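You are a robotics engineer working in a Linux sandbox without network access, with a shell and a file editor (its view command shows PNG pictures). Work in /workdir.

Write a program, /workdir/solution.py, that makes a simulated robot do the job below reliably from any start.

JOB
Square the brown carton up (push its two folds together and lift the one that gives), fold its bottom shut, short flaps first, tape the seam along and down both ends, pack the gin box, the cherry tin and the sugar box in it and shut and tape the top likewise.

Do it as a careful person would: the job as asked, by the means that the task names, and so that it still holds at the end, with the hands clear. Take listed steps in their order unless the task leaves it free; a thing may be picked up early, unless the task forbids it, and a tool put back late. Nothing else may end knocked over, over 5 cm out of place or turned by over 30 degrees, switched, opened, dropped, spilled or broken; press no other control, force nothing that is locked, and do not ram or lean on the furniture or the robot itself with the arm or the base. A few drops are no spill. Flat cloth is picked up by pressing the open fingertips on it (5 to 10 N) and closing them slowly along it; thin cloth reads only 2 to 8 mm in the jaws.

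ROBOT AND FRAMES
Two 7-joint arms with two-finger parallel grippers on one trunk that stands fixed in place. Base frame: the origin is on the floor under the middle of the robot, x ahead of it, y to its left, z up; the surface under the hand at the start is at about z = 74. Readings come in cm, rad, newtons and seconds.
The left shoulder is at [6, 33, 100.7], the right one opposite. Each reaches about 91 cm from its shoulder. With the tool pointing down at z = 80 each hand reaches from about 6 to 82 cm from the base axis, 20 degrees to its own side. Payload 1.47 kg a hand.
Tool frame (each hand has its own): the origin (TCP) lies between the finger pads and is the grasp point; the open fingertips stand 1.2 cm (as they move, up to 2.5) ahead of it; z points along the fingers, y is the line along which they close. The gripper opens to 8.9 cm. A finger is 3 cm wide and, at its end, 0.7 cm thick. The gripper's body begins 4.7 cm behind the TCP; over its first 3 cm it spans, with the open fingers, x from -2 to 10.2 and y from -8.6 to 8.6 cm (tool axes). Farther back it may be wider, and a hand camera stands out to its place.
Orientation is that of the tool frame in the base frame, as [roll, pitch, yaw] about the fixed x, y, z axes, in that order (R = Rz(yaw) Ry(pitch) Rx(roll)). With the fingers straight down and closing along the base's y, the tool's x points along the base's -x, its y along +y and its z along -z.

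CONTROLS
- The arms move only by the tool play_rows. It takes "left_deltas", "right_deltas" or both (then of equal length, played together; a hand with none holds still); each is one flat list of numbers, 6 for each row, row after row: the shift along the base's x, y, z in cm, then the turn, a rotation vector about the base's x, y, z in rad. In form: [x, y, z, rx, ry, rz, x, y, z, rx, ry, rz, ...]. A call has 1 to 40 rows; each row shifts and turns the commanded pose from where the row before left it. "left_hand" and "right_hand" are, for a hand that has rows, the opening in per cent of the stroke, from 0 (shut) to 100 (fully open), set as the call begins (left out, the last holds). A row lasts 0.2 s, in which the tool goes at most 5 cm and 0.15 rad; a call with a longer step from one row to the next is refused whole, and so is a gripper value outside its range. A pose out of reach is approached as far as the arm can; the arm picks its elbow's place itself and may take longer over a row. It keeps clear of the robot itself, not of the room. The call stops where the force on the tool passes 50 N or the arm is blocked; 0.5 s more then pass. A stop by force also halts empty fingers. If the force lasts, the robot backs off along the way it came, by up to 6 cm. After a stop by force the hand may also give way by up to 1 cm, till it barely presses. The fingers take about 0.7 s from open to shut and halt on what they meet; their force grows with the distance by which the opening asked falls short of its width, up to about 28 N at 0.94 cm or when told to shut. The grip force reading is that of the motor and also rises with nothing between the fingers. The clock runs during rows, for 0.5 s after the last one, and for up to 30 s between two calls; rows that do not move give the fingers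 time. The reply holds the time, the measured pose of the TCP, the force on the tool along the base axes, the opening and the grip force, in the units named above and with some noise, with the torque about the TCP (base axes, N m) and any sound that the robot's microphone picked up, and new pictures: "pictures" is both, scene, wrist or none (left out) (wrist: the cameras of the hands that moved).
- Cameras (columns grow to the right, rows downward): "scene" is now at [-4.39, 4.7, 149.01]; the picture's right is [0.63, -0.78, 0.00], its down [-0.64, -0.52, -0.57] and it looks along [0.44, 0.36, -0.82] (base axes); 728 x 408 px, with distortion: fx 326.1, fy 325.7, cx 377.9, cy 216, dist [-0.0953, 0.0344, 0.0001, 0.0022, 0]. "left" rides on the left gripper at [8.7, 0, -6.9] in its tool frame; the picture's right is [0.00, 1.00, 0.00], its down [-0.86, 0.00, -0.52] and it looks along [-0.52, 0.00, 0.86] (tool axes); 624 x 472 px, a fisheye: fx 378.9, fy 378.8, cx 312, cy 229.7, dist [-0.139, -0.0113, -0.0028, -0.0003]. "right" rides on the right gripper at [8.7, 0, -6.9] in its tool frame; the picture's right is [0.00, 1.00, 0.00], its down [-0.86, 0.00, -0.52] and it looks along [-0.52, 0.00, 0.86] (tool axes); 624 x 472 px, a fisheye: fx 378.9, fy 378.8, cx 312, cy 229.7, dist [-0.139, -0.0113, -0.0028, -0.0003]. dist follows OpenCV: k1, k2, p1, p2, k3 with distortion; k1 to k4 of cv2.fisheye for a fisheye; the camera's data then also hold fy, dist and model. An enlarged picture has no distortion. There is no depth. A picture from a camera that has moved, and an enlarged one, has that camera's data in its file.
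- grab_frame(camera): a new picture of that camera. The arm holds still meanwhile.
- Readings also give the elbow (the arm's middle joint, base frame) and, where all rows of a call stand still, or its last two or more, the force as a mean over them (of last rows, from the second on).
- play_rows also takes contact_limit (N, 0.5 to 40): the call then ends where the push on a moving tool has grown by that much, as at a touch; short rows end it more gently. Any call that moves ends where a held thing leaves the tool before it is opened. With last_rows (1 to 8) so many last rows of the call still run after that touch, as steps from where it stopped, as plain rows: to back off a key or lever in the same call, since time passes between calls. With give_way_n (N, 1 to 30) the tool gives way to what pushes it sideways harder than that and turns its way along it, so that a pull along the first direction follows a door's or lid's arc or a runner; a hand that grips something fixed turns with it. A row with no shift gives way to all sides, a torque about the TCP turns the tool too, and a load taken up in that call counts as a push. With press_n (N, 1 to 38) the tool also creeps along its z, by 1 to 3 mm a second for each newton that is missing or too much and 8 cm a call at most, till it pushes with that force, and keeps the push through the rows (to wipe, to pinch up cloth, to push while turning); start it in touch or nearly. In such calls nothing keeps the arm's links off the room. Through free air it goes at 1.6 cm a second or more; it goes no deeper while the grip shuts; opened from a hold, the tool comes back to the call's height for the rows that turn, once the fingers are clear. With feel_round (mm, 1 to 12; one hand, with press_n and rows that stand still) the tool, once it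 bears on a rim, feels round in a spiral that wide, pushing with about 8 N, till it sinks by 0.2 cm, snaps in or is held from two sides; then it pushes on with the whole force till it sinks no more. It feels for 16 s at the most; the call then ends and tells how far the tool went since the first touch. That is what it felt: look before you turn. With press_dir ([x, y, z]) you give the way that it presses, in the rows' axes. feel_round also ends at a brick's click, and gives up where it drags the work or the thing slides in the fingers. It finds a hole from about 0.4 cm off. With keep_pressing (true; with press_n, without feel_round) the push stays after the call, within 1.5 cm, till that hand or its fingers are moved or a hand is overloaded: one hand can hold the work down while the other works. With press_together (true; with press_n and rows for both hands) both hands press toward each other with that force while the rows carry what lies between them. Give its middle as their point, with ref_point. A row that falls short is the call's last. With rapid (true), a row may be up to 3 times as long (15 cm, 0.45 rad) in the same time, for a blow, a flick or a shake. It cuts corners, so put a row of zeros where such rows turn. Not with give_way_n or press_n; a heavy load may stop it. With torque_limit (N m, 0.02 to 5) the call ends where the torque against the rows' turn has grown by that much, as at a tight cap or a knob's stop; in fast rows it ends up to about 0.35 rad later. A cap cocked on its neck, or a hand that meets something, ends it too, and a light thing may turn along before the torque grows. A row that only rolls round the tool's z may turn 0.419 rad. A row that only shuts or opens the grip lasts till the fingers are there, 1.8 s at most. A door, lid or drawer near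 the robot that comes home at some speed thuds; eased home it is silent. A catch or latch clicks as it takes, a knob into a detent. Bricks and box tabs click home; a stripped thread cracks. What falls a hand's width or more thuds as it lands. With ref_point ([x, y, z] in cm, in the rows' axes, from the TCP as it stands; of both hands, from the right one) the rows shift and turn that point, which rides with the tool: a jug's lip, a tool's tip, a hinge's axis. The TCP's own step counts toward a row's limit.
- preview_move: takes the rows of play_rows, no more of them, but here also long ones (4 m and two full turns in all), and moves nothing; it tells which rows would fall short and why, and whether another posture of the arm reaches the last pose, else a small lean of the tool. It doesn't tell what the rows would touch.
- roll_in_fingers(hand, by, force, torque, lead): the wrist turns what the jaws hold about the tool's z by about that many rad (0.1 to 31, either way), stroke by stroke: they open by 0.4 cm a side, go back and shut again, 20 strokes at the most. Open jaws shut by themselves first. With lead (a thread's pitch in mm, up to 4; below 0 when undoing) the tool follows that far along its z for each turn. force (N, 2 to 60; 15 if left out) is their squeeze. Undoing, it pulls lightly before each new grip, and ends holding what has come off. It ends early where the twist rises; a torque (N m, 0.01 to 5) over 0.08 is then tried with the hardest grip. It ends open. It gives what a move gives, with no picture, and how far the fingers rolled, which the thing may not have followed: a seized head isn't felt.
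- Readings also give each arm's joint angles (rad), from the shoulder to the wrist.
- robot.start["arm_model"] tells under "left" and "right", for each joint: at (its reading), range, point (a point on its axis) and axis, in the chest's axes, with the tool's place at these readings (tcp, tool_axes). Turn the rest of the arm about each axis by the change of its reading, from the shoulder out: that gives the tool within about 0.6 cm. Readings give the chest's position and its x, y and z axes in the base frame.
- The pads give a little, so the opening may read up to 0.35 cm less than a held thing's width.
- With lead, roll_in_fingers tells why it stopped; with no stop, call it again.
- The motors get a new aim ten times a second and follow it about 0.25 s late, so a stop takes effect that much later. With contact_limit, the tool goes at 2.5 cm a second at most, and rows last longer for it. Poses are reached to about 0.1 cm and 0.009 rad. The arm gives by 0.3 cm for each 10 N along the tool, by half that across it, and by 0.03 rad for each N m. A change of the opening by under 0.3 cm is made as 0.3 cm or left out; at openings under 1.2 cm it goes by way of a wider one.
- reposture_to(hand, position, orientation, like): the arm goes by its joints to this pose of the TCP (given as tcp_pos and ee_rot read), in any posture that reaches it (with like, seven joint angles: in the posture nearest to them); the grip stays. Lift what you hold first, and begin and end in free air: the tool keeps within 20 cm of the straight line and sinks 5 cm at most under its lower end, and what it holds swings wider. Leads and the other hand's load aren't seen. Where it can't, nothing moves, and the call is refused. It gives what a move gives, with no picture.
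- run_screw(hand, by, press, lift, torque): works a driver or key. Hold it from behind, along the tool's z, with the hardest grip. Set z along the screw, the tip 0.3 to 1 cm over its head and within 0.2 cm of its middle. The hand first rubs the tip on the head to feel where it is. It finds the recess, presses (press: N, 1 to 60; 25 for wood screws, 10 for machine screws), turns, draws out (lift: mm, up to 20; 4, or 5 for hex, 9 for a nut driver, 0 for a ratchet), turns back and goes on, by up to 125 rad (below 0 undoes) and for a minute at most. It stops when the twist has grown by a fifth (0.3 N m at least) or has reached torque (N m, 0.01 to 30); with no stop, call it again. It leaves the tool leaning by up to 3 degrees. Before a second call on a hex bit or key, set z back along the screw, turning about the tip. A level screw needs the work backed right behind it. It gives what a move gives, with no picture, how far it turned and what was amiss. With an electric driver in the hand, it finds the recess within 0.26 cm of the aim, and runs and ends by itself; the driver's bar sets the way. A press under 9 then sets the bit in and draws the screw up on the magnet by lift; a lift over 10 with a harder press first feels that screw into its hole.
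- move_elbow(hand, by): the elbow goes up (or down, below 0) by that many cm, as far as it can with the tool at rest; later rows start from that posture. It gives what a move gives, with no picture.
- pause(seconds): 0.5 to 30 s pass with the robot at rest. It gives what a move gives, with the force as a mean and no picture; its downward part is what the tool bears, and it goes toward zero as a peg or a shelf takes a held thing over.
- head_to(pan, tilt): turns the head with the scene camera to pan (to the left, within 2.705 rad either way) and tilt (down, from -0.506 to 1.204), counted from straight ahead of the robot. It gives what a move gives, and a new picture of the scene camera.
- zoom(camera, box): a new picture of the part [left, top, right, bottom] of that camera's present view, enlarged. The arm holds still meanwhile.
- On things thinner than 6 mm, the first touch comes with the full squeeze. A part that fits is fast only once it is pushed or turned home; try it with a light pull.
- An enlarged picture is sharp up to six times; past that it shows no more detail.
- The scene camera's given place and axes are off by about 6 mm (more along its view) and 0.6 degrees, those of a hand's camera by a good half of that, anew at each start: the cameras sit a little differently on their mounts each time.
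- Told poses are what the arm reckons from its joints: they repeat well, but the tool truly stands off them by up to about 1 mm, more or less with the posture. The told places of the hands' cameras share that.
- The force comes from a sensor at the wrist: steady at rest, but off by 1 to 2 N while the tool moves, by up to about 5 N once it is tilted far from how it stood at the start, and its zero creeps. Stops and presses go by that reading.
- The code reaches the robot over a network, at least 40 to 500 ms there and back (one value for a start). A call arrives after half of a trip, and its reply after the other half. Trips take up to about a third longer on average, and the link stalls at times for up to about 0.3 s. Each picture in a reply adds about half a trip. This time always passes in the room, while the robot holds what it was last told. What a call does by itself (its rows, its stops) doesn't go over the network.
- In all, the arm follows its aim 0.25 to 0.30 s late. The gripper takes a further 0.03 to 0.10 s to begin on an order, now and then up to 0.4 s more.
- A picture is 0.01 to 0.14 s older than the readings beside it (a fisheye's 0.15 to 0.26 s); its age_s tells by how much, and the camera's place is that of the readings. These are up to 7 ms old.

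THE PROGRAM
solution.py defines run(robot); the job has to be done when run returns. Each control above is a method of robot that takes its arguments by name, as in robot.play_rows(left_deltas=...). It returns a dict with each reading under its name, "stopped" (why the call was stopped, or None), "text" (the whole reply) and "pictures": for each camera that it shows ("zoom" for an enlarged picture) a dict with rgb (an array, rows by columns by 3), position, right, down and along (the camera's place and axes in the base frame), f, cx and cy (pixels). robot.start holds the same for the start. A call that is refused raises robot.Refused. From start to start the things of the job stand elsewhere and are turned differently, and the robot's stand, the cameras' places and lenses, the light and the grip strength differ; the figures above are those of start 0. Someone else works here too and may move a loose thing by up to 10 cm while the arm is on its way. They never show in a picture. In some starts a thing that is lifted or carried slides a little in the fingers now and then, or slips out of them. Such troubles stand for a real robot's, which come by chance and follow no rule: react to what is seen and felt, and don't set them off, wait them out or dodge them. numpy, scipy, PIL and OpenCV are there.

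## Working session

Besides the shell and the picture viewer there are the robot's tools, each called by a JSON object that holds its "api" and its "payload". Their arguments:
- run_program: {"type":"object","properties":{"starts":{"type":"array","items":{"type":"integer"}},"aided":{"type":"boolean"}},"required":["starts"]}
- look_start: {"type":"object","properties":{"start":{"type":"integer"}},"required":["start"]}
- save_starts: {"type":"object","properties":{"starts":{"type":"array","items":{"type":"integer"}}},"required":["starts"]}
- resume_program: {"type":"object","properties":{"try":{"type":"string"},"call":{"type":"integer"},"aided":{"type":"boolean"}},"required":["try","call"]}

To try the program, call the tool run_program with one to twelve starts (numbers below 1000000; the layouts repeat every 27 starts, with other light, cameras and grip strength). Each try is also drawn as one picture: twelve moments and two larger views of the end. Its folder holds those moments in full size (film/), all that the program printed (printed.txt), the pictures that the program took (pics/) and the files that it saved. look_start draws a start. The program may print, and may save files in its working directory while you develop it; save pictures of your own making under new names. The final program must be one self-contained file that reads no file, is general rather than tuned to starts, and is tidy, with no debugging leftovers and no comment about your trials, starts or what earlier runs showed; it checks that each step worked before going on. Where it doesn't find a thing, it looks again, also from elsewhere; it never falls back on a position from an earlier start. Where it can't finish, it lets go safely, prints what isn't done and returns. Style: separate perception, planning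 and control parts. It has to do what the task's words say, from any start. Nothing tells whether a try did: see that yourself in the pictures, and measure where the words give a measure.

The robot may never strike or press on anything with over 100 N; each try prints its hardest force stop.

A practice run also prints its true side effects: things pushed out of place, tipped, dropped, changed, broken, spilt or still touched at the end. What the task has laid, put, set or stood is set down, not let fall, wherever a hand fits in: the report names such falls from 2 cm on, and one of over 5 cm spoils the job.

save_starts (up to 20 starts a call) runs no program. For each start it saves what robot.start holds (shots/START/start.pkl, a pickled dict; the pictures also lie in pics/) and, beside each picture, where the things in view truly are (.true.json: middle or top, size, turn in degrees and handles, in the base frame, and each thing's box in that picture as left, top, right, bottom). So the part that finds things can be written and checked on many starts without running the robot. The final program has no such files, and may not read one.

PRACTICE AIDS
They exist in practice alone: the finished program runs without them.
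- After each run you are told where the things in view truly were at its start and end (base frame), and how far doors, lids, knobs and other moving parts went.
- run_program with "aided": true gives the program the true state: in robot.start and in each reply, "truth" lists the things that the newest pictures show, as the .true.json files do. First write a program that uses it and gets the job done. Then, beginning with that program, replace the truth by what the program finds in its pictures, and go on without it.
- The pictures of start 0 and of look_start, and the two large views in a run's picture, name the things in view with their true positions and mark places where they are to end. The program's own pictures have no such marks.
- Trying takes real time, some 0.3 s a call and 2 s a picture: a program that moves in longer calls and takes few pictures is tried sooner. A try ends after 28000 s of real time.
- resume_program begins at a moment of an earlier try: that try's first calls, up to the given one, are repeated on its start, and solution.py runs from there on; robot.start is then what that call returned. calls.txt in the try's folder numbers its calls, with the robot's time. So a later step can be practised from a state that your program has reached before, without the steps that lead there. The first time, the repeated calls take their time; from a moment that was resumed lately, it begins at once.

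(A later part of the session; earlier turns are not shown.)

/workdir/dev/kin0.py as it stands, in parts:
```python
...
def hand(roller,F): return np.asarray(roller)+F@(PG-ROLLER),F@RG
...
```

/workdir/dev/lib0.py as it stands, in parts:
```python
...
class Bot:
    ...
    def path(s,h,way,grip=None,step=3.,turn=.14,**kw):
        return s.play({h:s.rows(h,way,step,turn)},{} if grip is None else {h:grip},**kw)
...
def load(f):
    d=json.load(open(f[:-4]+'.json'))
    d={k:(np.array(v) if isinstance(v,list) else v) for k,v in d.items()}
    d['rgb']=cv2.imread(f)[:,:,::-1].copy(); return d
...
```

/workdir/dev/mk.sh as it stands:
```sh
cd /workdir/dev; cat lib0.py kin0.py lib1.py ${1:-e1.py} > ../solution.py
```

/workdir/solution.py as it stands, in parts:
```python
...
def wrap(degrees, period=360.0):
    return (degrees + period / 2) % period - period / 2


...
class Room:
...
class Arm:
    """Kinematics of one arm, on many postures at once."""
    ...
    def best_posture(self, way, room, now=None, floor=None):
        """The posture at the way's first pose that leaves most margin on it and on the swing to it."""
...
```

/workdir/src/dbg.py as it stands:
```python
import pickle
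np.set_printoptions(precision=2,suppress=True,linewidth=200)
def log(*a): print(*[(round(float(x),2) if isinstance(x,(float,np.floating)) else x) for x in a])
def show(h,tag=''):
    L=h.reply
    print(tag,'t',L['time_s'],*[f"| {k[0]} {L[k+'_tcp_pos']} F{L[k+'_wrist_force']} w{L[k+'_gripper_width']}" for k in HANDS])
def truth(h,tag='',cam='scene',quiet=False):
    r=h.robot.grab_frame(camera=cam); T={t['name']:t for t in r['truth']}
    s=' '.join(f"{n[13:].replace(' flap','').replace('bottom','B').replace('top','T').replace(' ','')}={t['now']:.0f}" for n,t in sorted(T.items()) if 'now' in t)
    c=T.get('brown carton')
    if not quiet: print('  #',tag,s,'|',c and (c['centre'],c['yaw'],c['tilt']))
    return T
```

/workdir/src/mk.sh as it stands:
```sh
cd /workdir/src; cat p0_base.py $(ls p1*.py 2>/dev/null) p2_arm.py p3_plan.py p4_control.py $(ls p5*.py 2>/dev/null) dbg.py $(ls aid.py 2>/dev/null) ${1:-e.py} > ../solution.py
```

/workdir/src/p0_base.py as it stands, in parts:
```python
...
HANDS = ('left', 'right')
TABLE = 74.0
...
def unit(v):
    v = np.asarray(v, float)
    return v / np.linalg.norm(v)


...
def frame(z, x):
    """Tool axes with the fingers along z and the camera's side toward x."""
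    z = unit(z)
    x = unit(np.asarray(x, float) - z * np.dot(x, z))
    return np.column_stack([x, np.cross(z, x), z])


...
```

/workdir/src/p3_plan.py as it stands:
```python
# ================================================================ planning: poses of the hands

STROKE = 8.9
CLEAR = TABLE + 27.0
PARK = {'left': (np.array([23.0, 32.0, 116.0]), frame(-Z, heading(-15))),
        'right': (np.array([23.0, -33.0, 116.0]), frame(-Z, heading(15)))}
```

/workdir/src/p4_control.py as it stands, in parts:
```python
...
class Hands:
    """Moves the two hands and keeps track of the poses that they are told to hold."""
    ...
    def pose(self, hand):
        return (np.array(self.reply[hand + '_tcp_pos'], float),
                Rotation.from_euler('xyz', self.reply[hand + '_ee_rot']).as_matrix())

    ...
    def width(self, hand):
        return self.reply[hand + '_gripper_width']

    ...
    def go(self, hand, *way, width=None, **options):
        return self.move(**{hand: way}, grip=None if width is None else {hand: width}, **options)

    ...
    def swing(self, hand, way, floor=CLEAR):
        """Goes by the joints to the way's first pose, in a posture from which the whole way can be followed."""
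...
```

View /workdir/pics/a.png

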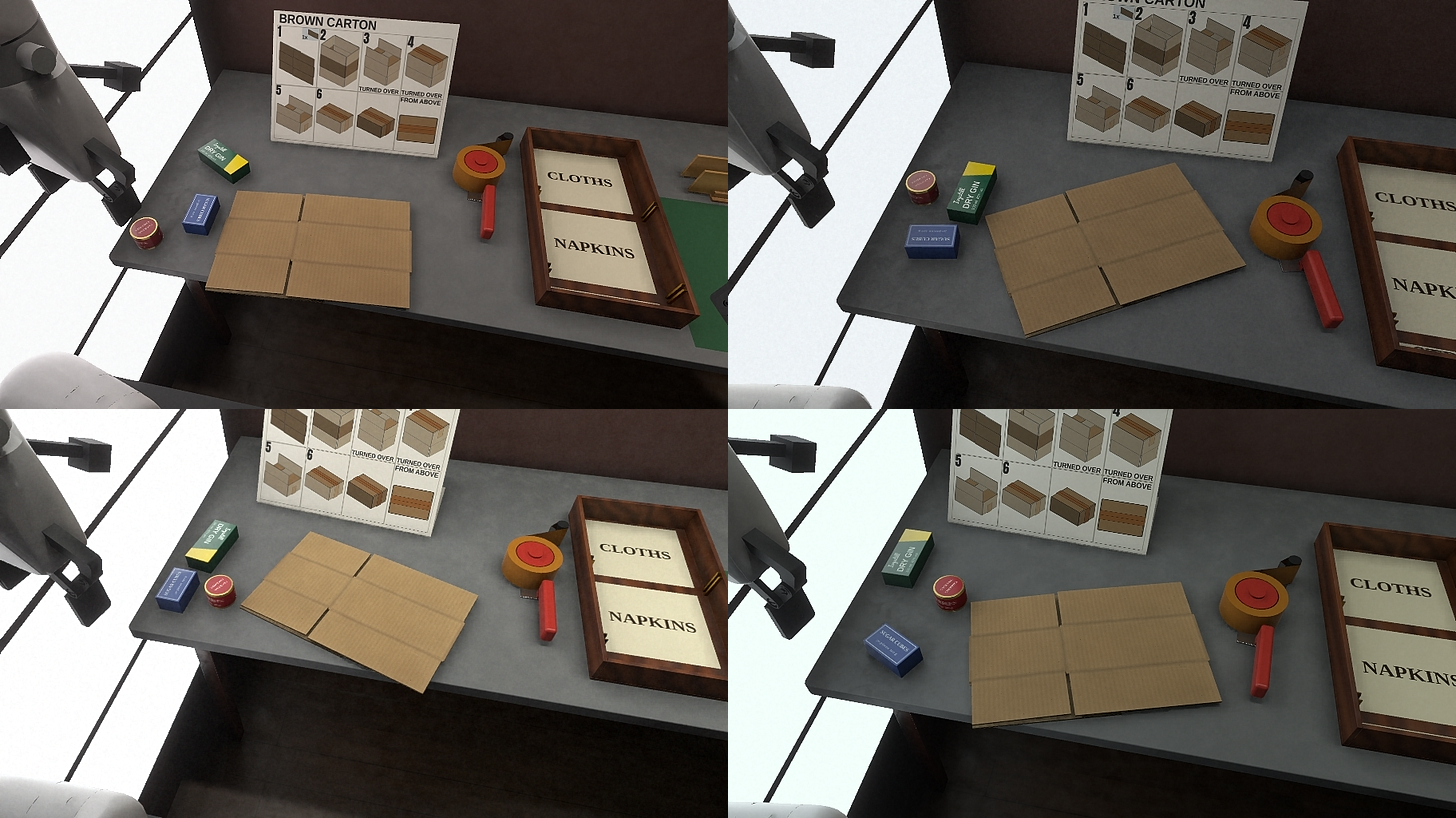

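```bash
cd /workdir; cat > src/p1_see.py <<'E'
# ================================================================ perception

class View:
    """A picture with its camera. fix = (turn, shift) corrects the camera's told place."""

    def __init__(self, picture, fix=(np.eye(3), np.zeros(3))):
        self.rgb = picture['rgb']
        self.place = fix[0] @ np.array(picture['position'], float) + fix[1]
        self.axes = fix[0] @ np.array([picture[k] for k in ('right', 'down', 'along')], float).T
        self.focal = np.array([picture['f'], picture.get('fy', picture['f'])])
        self.middle = np.array([picture['cx'], picture['cy']]) - 0.5
        self.dist, self.fisheye = picture.get('dist'), picture.get('model') == 'fisheye'

    def project(self, points):
        x, y, z = np.moveaxis((np.asarray(points, float) - self.place) @ self.axes, -1, 0)
        k = self.dist
        if self.fisheye:
            r = np.hypot(x, y) + 1e-9
            t = np.arctan2(r, z)
            scale = np.where(t < 1.0, t * np.polyval([k[3], k[2], k[1], k[0], 1], t * t), 9) / r
            u, v = x * scale, y * scale
        else:
            u, v = x / np.maximum(z, 1e-3), y / np.maximum(z, 1e-3)
            if k is not None:
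                r2 = u * u + v * v
                g = np.polyval([k[4], k[1], k[0], 1], r2)
                u, v = (u * g + 2 * k[2] * u * v + k[3] * (r2 + 2 * u * u),
                        v * g + k[2] * (r2 + 2 * v * v) + 2 * k[3] * u * v)
        return np.stack([u, v], -1) * self.focal + self.middle

    def colours(self, points):
        """The colours at a grid of points; NaN outside the picture."""
        pixels = np.clip(self.project(points), -9, 9999).astype(np.float32)
        smooth = cv2.GaussianBlur(self.rgb.astype(np.float32), (0, 0), 0.7)
        return cv2.remap(smooth, pixels[..., 0], pixels[..., 1], cv2.INTER_LINEAR, borderValue=(np.nan,) * 3)


def plane(xs, ys, z):
    return np.stack([*np.meshgrid(xs, ys, indexing='ij'), np.full((len(xs), len(ys)), z)], -1)


def table_grey(colours):
    """The table's colour: the commonest of the nearly colourless ones."""
    c = colours.reshape(-1, 3)
    c = c[np.isfinite(c[:, 0])]
    c = c[(c.min(1) > 0.72 * c.max(1)) & (c.max(1) > 40) & (c.max(1) < 215)]
    if len(c) < 50:
        return np.full(3, 110.0)
    return np.median(c, 0)


def shades(colours, grey):
    """Hue (degrees), saturation and brightness, all against the table's grey."""
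    return np.moveaxis(cv2.cvtColor(np.nan_to_num(colours / grey).astype(np.float32), cv2.COLOR_RGB2HSV), -1, 0)


E
sh src/mk.sh; cat > /tmp/col.py <<'E'
import pickle,glob,sys
sys.path.insert(0,'/workdir')
from solution import *
import matplotlib; matplotlib.use('Agg'); import matplotlib.pyplot as plt
E
python3 /tmp/col.py 2>&1 | tail -1; cat > /tmp/col.py <<'E'
import pickle,glob,sys
sys.path.insert(0,'/workdir')
from solution import *
out=[]
for s in(3,6,15,23,12,25):
    d=pickle.load(open(glob.glob(f'/workdir/runs/03[01]_start{s}/survey.pkl')[-1],'rb'))
    v=View(d['zoom']); c=v.colours(plane(np.arange(100,25,-.25),np.arange(60,-45,-.25),74.)); g=table_grey(c); H,S,V=shades(c,g); print(s,g)
    out.append((H,S,V))
    if s in(3,15):
        for nm,m in dict(tan=(H>20)&(H<50)&(S>.3)&(S<.62),orange=(H>20)&(H<50)&(S>.62),red=((H<15)|(H>335))&(S>.5),green=(H>90)&(H<190)&(S>.12),blue=(H>200)&(H<260)&(S>.2)).items():
            print(nm,[np.percentile(x[m],[5,50,95]) for x in(wrap(H-90)+90,S,V)])
def im(H,S,V): return np.hstack([cv2.cvtColor(np.dstack([H,np.clip(S*5,0,1),np.ones_like(V)*255]).astype(np.float32),cv2.COLOR_HSV2BGR),cv2.applyColorMap((S*255).astype(np.uint8),cv2.COLORMAP_JET)]).astype(np.uint8)
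cv2.imwrite('/workdir/pics/a.png',np.vstack([np.hstack([im(*out[i]),im(*out[i+1])]) for i in(0,2,4)]))
E
python3 /tmp/col.py
```

```text
ModuleNotFoundError: No module named 'matplotlib'
3 [95.44 92.57 90.32]
tan [array([21.22, 31.94, 33.35]), array([0.35, 0.42, 0.6 ]), array([0.15, 1.43, 1.59])]
orange [array([20.85, 27.33, 31.84]), array([0.62, 0.68, 0.81]), array([0.1 , 0.6 , 1.51])]
red [array([ 0.4 ,  3.97, 14.67]), array([0.51, 0.75, 0.81]), array([0.28, 1.45, 1.6 ])]
green [array([127.52, 154.63, 161.67]), array([0.13, 0.22, 0.45]), array([0.3 , 1.16, 1.79])]
blue [array([223.95, 225.76, 229.26]), array([0.24, 0.38, 0.59]), array([0.42, 1.59, 1.87])]
6 [67.25 68.39 68.35]
15 [114.2  114.82 111.03]
tan [array([21.8 , 32.8 , 34.78]), array([0.34, 0.41, 0.58]), array([0.12, 1.24, 1.58])]
orange [array([23.08, 29.54, 33.62]), array([0.62, 0.72, 0.81]), array([0.08, 0.78, 1.57])]
red [array([-2.03,  3.81, 14.53]), array([0.51, 0.73, 0.79]), array([0.42, 1.48, 1.64])]
green [array([131.11, 151.68, 161.33]), array([0.12, 0.21, 0.4 ]), array([0.29, 0.4 , 1.45])]
blue [array([225.33, 227.24, 231.04]), array([0.22, 0.34, 0.46]), array([0.42, 1.37, 1.62])]
23 [74.08 77.53 75.54]
12 [100.97  92.2   86.26]
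25 [84.56 83.61 83.57]
```

View /workdir/pics/a.png

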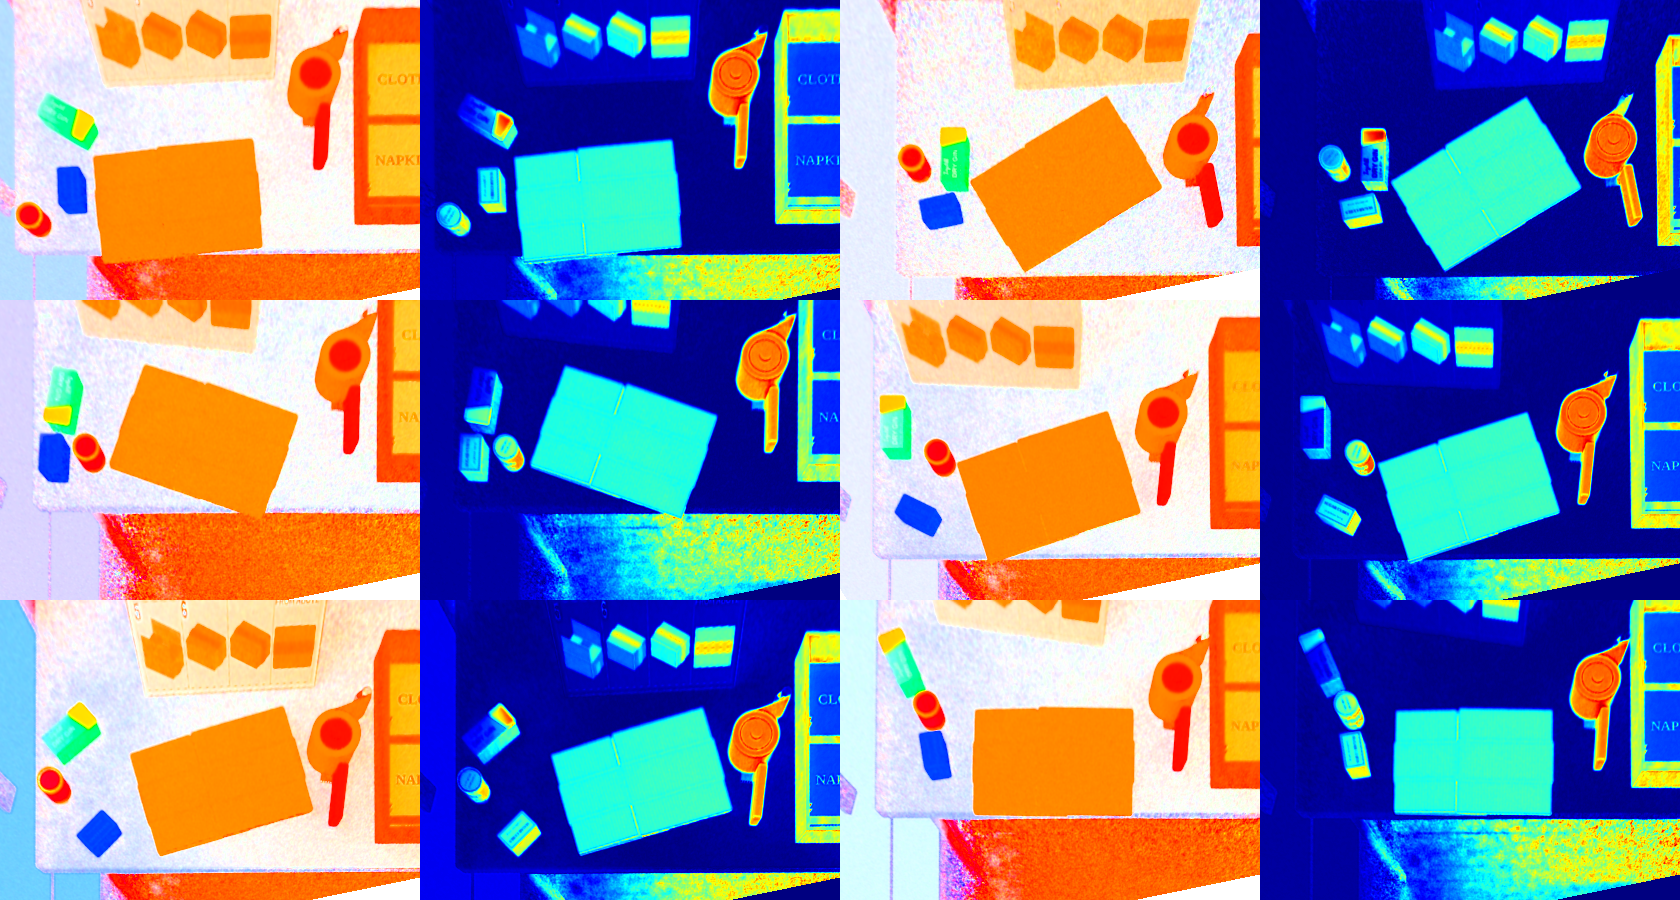

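```bash
cd /workdir/src; cat > e.py <<'E'
def run(robot):
    h=Hands(robot)
    for k in HANDS: h.swing(k,[PARK[k]],TABLE+12)
    r=robot.head_to(pan=0.0,tilt=0.4)
    cam=np.array(r['pictures']['scene']['position']); P=np.array([50,-8,112.]); d=unit(P+Z*8-cam); side=unit(np.cross(Z,d)); down=np.cross(side,d)
    out=[]
    for x,ws in((d,(0,3.5,6.3,8.9)),(side,(6.3,))):
        R=frame(down,x); h.swing('right',[(P,R)],TABLE+12)
        for w in ws:
            h.go('right',(P,R),width=w,rest=5)
            v=View(robot.grab_frame(camera='scene')['pictures']['scene']); u=v.project(P-R[:,2]*9); s=v.focal[0]*.3
            z=robot.zoom(camera='scene',box=[int(u[0]-s),int(u[1]-s),int(u[0]+s),int(u[1]+s)])
            out.append((z['pictures']['zoom'],h.pose('right'),h.width('right')))
    pickle.dump(out,open('hand.pkl','wb'))
E
sh mk.sh
```

```text
(no output)
```

{"api": "run_program", "payload": {"starts": [7], "aided": true}}

```text
start 7: the program crashed; ended at 9 s after 3 calls; force stops 0; side effects: none; picture: runs/032_start7/film.png
truly, at the start (base frame, cm): gin box middle [80.5, 38.7, 75.7], turned 42.0 degrees; brown carton inside top [57.3, 11.0, 82.3], turned -90.0 degrees; cherry tin middle [67.5, 36.5, 76.0], turned 156.0 degrees; sugar box middle [49.1, 28.2, 75.7], turned 99.0 degrees; brown carton back bottom flap middle [52.7, -5.0, 75.1], turned to 0.0 degrees (shut 90.0, open 0.0); brown carton front bottom flap middle [52.7, 11.0, 74.2], turned to 0.0 degrees (shut 90.0, open 0.0); brown carton back wall middle [61.8, -5.0, 75.1], turned to 178.0 degrees (shut 90.0, open 0.0); brown carton left bottom flap middle [53.1, 15.0, 74.8], turned to 0.0 degrees (shut 90.0, open 0.0); brown carton left wall middle [61.8, 15.0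, 74.8], turned to 2.0 degrees (shut 90.0, open 0.0); brown carton back top flap middle [70.9, -5.0, 75.1], turned to 0.0 degrees (shut 90.0, open 0.0); brown carton front top flap middle [70.9, 11.0, 74.2], turned to 0.0 degrees (shut 90.0, open 0.0); brown carton left top flap middle [70.5, 15.0, 74.8], turned to 0.0 degrees (shut 90.0, open 0.0)
truly, at the end (base frame, cm): gin box middle [80.5, 38.7, 75.7], turned 42.0 degrees; brown carton inside top [57.3, 11.0, 82.3], turned -90.0 degrees; cherry tin middle [67.5, 36.5, 76.0], turned 156.0 degrees; sugar box middle [49.1, 28.2, 75.7], turned 99.0 degrees
truly, parts that move: brown carton back bottom flap turns from 90 (shut) to 0 (open) degrees: 0 at the start, 0 to 0 on the way, 0 at the end; brown carton front bottom flap turns from 90 (shut) to 0 (open) degrees: 0 at the start, 0 to 0 on the way, 0 at the end; brown carton back wall turns from 90 (shut) to 0 (open) degrees: 178 at the start, 178 to 178 on the way, 178 at the end; brown carton left bottom flap turns from 90 (shut) to 0 (open) degrees: 0 at the start, 0 to 0 on the way, 0 at the end; brown carton left wall turns from 90 (shut) to 0 (open) degrees: 2 at the start, 2 to 2 on the way, 2 at the end; brown carton back top flap turns from 90 (shut) to 0 (open) degrees: 0 at the start, 0 to 0 on the way, 0 at the end; brown carton front top flap turns from 90 (shut) to 0 (open) degrees: 0 at the start, 0 to 0 on the way, 0 at the end; brown carton left top flap turns from 90 (shut) to 0 (open) degrees: 0 at the start, 0 to 0 on the way, 0 at the end
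swing left 4.56 [-0.17 -0.94  0.09  2.18  0.07  1.91 -0.36]
swing right 17.48 [ 0.03 -0.94 -0.01  2.18 -0.01  1.9  -0.24]
swing right -inf None
Traceback (most recent call last):
  File "solution.py", line 346, in run
    R=frame(down,x); h.swing('right',[(P,R)],TABLE+12)
                     ~~~~~~~^^^^^^^^^^^^^^^^^^^^^^^^^^
  File "solution.py", line 318, in swing
    raise Trouble(f'the {hand} arm has no posture for its next move')
<run_path>.Trouble: the right arm has no posture for its next move
```

```bash
cd /workdir; cat > /tmp/h.py <<'E'
import pickle,glob,sys
sys.path.insert(0,'/workdir')
from solution import *
out=pickle.load(open(sorted(glob.glob('/workdir/runs/*/hand.pkl'))[-1],'rb')); ims=[]
for i,(pic,(p,R),w) in enumerate(out):
    v=View(pic); a=R[:,1] if i<4 else R[:,0]; k=16
    A,B=np.meshgrid(np.arange(-11*k,13*k)/k,np.arange(-24*k,4*k)/k)
    im=np.nan_to_num(v.colours(p+A[...,None]*a+B[...,None]*R[:,2])); im=(255*(im/255)**.55).astype(np.uint8)[:,:,::-1].copy()
    for t in range(-10,13,2): cv2.line(im,((t+11)*k,0),((t+11)*k,999),(0,200,0) if t else (0,0,255),1); cv2.putText(im,str(t),((t+11)*k,10),0,.35,(0,255,255))
    for t in range(-22,4,2): cv2.line(im,(0,(t+24)*k),(999,(t+24)*k),(0,200,0) if t else (0,0,255),1); cv2.putText(im,str(t),(0,(t+24)*k),0,.35,(0,255,255))
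    ims.append(im)
cv2.imwrite('/workdir/pics/a.png',np.hstack(ims))
E
python3 /tmp/h.py
```

```text
Traceback (most recent call last):
  File "/tmp/h.py", line 4, in <module>
    out=pickle.load(open(sorted(glob.glob('/workdir/runs/*/hand.pkl'))[-1],'rb')); ims=[]
                         ~~~~~~~~~~~~~~~~~~~~~~~~~~~~~~~~~~~~~~~~~~~~~^^^^
IndexError: list index out of range
```

View /workdir/pics/a.png

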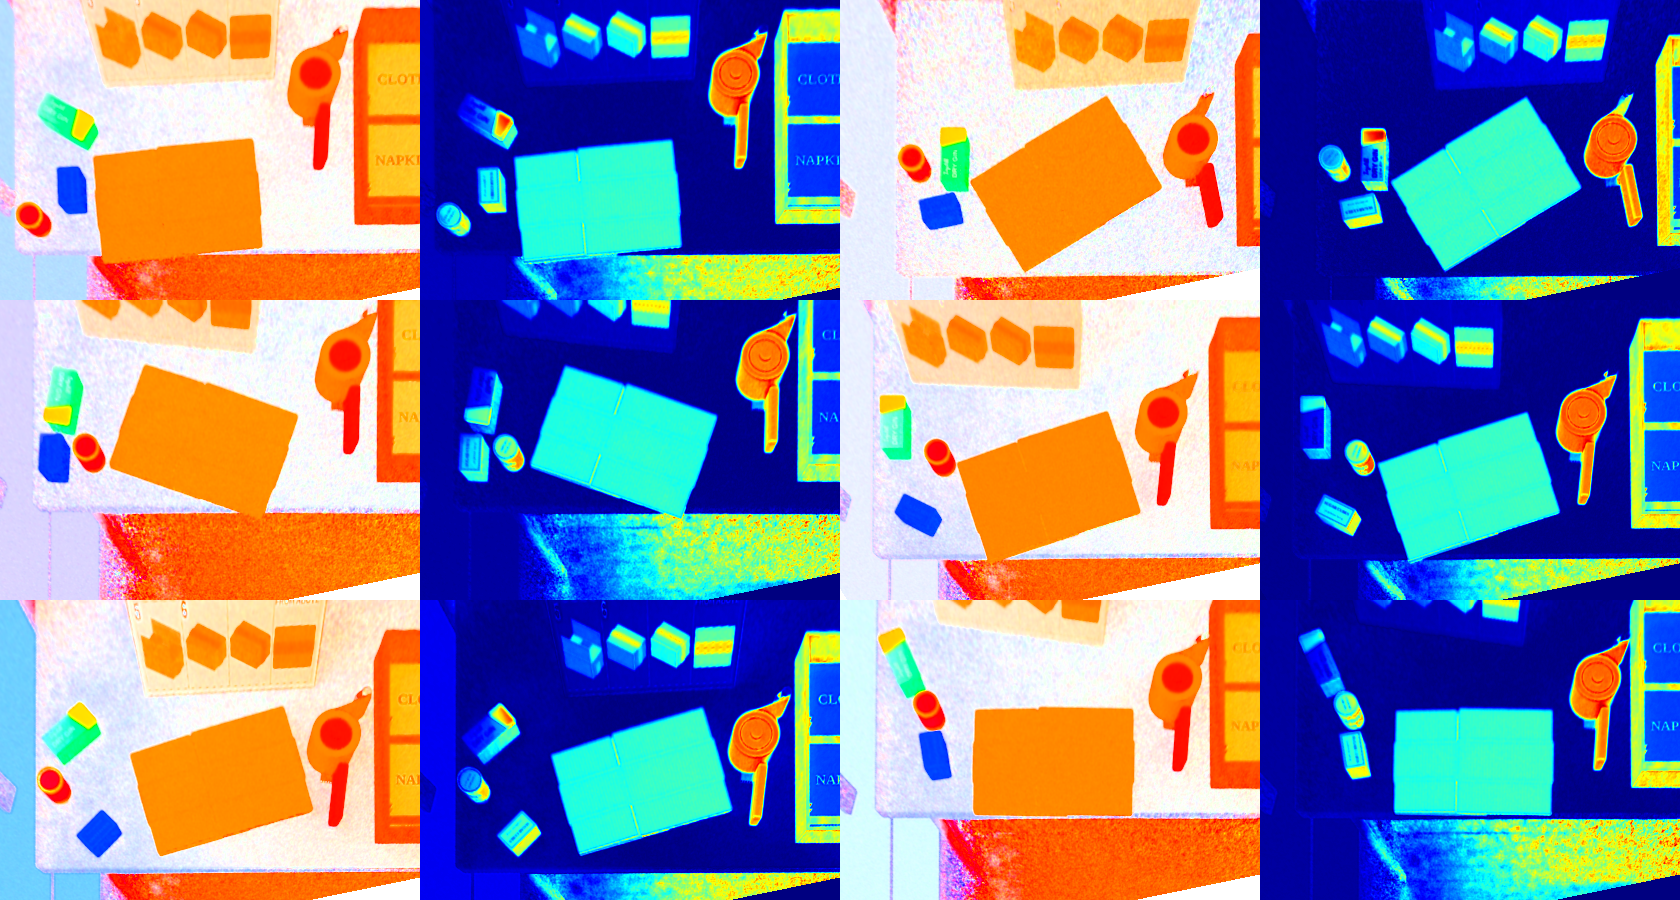

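```bash
cd /workdir/src; sed -i 's/P=np.array(\[50,-8,112.\])/P=np.array([36,-20,112.])/; s/pan=0.0,tilt=0.4/pan=-0.45,tilt=0.55/; s/s=v.focal\[0\]\*.3/s=v.focal[0]*.36/' e.py; sh mk.sh; cd ..; python3 - <<'E'
import pickle
from solution import *
st=pickle.load(open('/workdir/shots/7/start.pkl','rb')); A=Arm(st,'right')
cam=np.array([0,0,152.]); P=np.array([36,-20,112.]); d=unit(P+Z*8-cam); side=unit(np.cross(Z,d)); down=np.cross(side,d)
print(down)
for x in(d,side): print(A.best_posture([(P,frame(down,x))],Room(20,45,62)))
E
```

```text
[-0.54  0.3  -0.79]
(np.float64(19.87435595930947), array([ 0.11, -0.1 , -0.01,  1.76,  0.4 ,  2.02,  0.68]))
(np.float64(19.807237430063182), array([ 0.08, -0.1 ,  0.02,  1.76,  0.4 ,  2.02, -0.89]))
```

{"api": "run_program", "payload": {"starts": [7], "aided": true}}

```text
start 7: the program ran to its end; ended at 25 s after 20 calls; force stops 0; side effects: none; picture: runs/033_start7/film.png
truly, at the start (base frame, cm): gin box middle [80.5, 38.7, 75.7], turned 42.0 degrees; brown carton inside top [57.3, 11.0, 82.3], turned -90.0 degrees; cherry tin middle [67.5, 36.5, 76.0], turned 156.0 degrees; sugar box middle [49.1, 28.2, 75.7], turned 99.0 degrees; brown carton back bottom flap middle [52.7, -5.0, 75.1], turned to 0.0 degrees (shut 90.0, open 0.0); brown carton front bottom flap middle [52.7, 11.0, 74.2], turned to 0.0 degrees (shut 90.0, open 0.0); brown carton back wall middle [61.8, -5.0, 75.1], turned to 178.0 degrees (shut 90.0, open 0.0); brown carton left bottom flap middle [53.1, 15.0, 74.8], turned to 0.0 degrees (shut 90.0, open 0.0); brown carton left wall middle [61.8, 15.0, 74.8], turned to 2.0 degrees (shut 90.0, open 0.0); brown carton back top flap middle [70.9, -5.0, 75.1], turned to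 0.0 degrees (shut 90.0, open 0.0); brown carton front top flap middle [70.9, 11.0, 74.2], turned to 0.0 degrees (shut 90.0, open 0.0); brown carton left top flap middle [70.5, 15.0, 74.8], turned to 0.0 degrees (shut 90.0, open 0.0)
truly, at the end (base frame, cm): gin box middle [80.5, 38.7, 75.7], turned 42.0 degrees; brown carton inside top [57.3, 11.0, 82.3], turned -90.0 degrees; cherry tin middle [67.5, 36.5, 76.0], turned 156.0 degrees; sugar box middle [49.1, 28.2, 75.7], turned 99.0 degrees; brown carton right bottom flap middle [53.1, -9.0, 74.5], turned to -0.0 degrees (shut 90.0, open 0.0); brown carton back bottom flap middle [52.7, -5.0, 75.1], turned to 0.0 degrees (shut 90.0, open 0.0)
truly, parts that move: brown carton back bottom flap turns from 90 (shut) to 0 (open) degrees: 0 at the start, 0 to 0 on the way, 0 at the end; brown carton front bottom flap turns from 90 (shut) to 0 (open) degrees: 0 at the start, 0 to 0 on the way, 0 at the end; brown carton back wall turns from 90 (shut) to 0 (open) degrees: 178 at the start, 178 to 178 on the way, 178 at the end; brown carton left bottom flap turns from 90 (shut) to 0 (open) degrees: 0 at the start, 0 to 0 on the way, 0 at the end; brown carton left wall turns from 90 (shut) to 0 (open) degrees: 2 at the start, 2 to 2 on the way, 2 at the end; brown carton back top flap turns from 90 (shut) to 0 (open) degrees: 0 at the start, 0 to 0 on the way, 0 at the end; brown carton front top flap turns from 90 (shut) to 0 (open) degrees: 0 at the start, 0 to 0 on the way, 0 at the end; brown carton left top flap turns from 90 (shut) to 0 (open) degrees: 0 at the start, 0 to 0 on the way, 0 at the end
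swing left 4.56 [-0.17 -0.94  0.09  2.18  0.07  1.91 -0.36]
swing right 17.48 [ 0.03 -0.94 -0.01  2.18 -0.01  1.9  -0.24]
swing right 16.93 [ 0.13 -0.06 -0.    1.71  0.36  2.06  0.61]
swing right 20.21 [ 0.09 -0.06  0.04  1.71  0.37  2.06 -0.97]
```

```bash
cd /workdir; python3 /tmp/h.py
```

```text
(no output)
```

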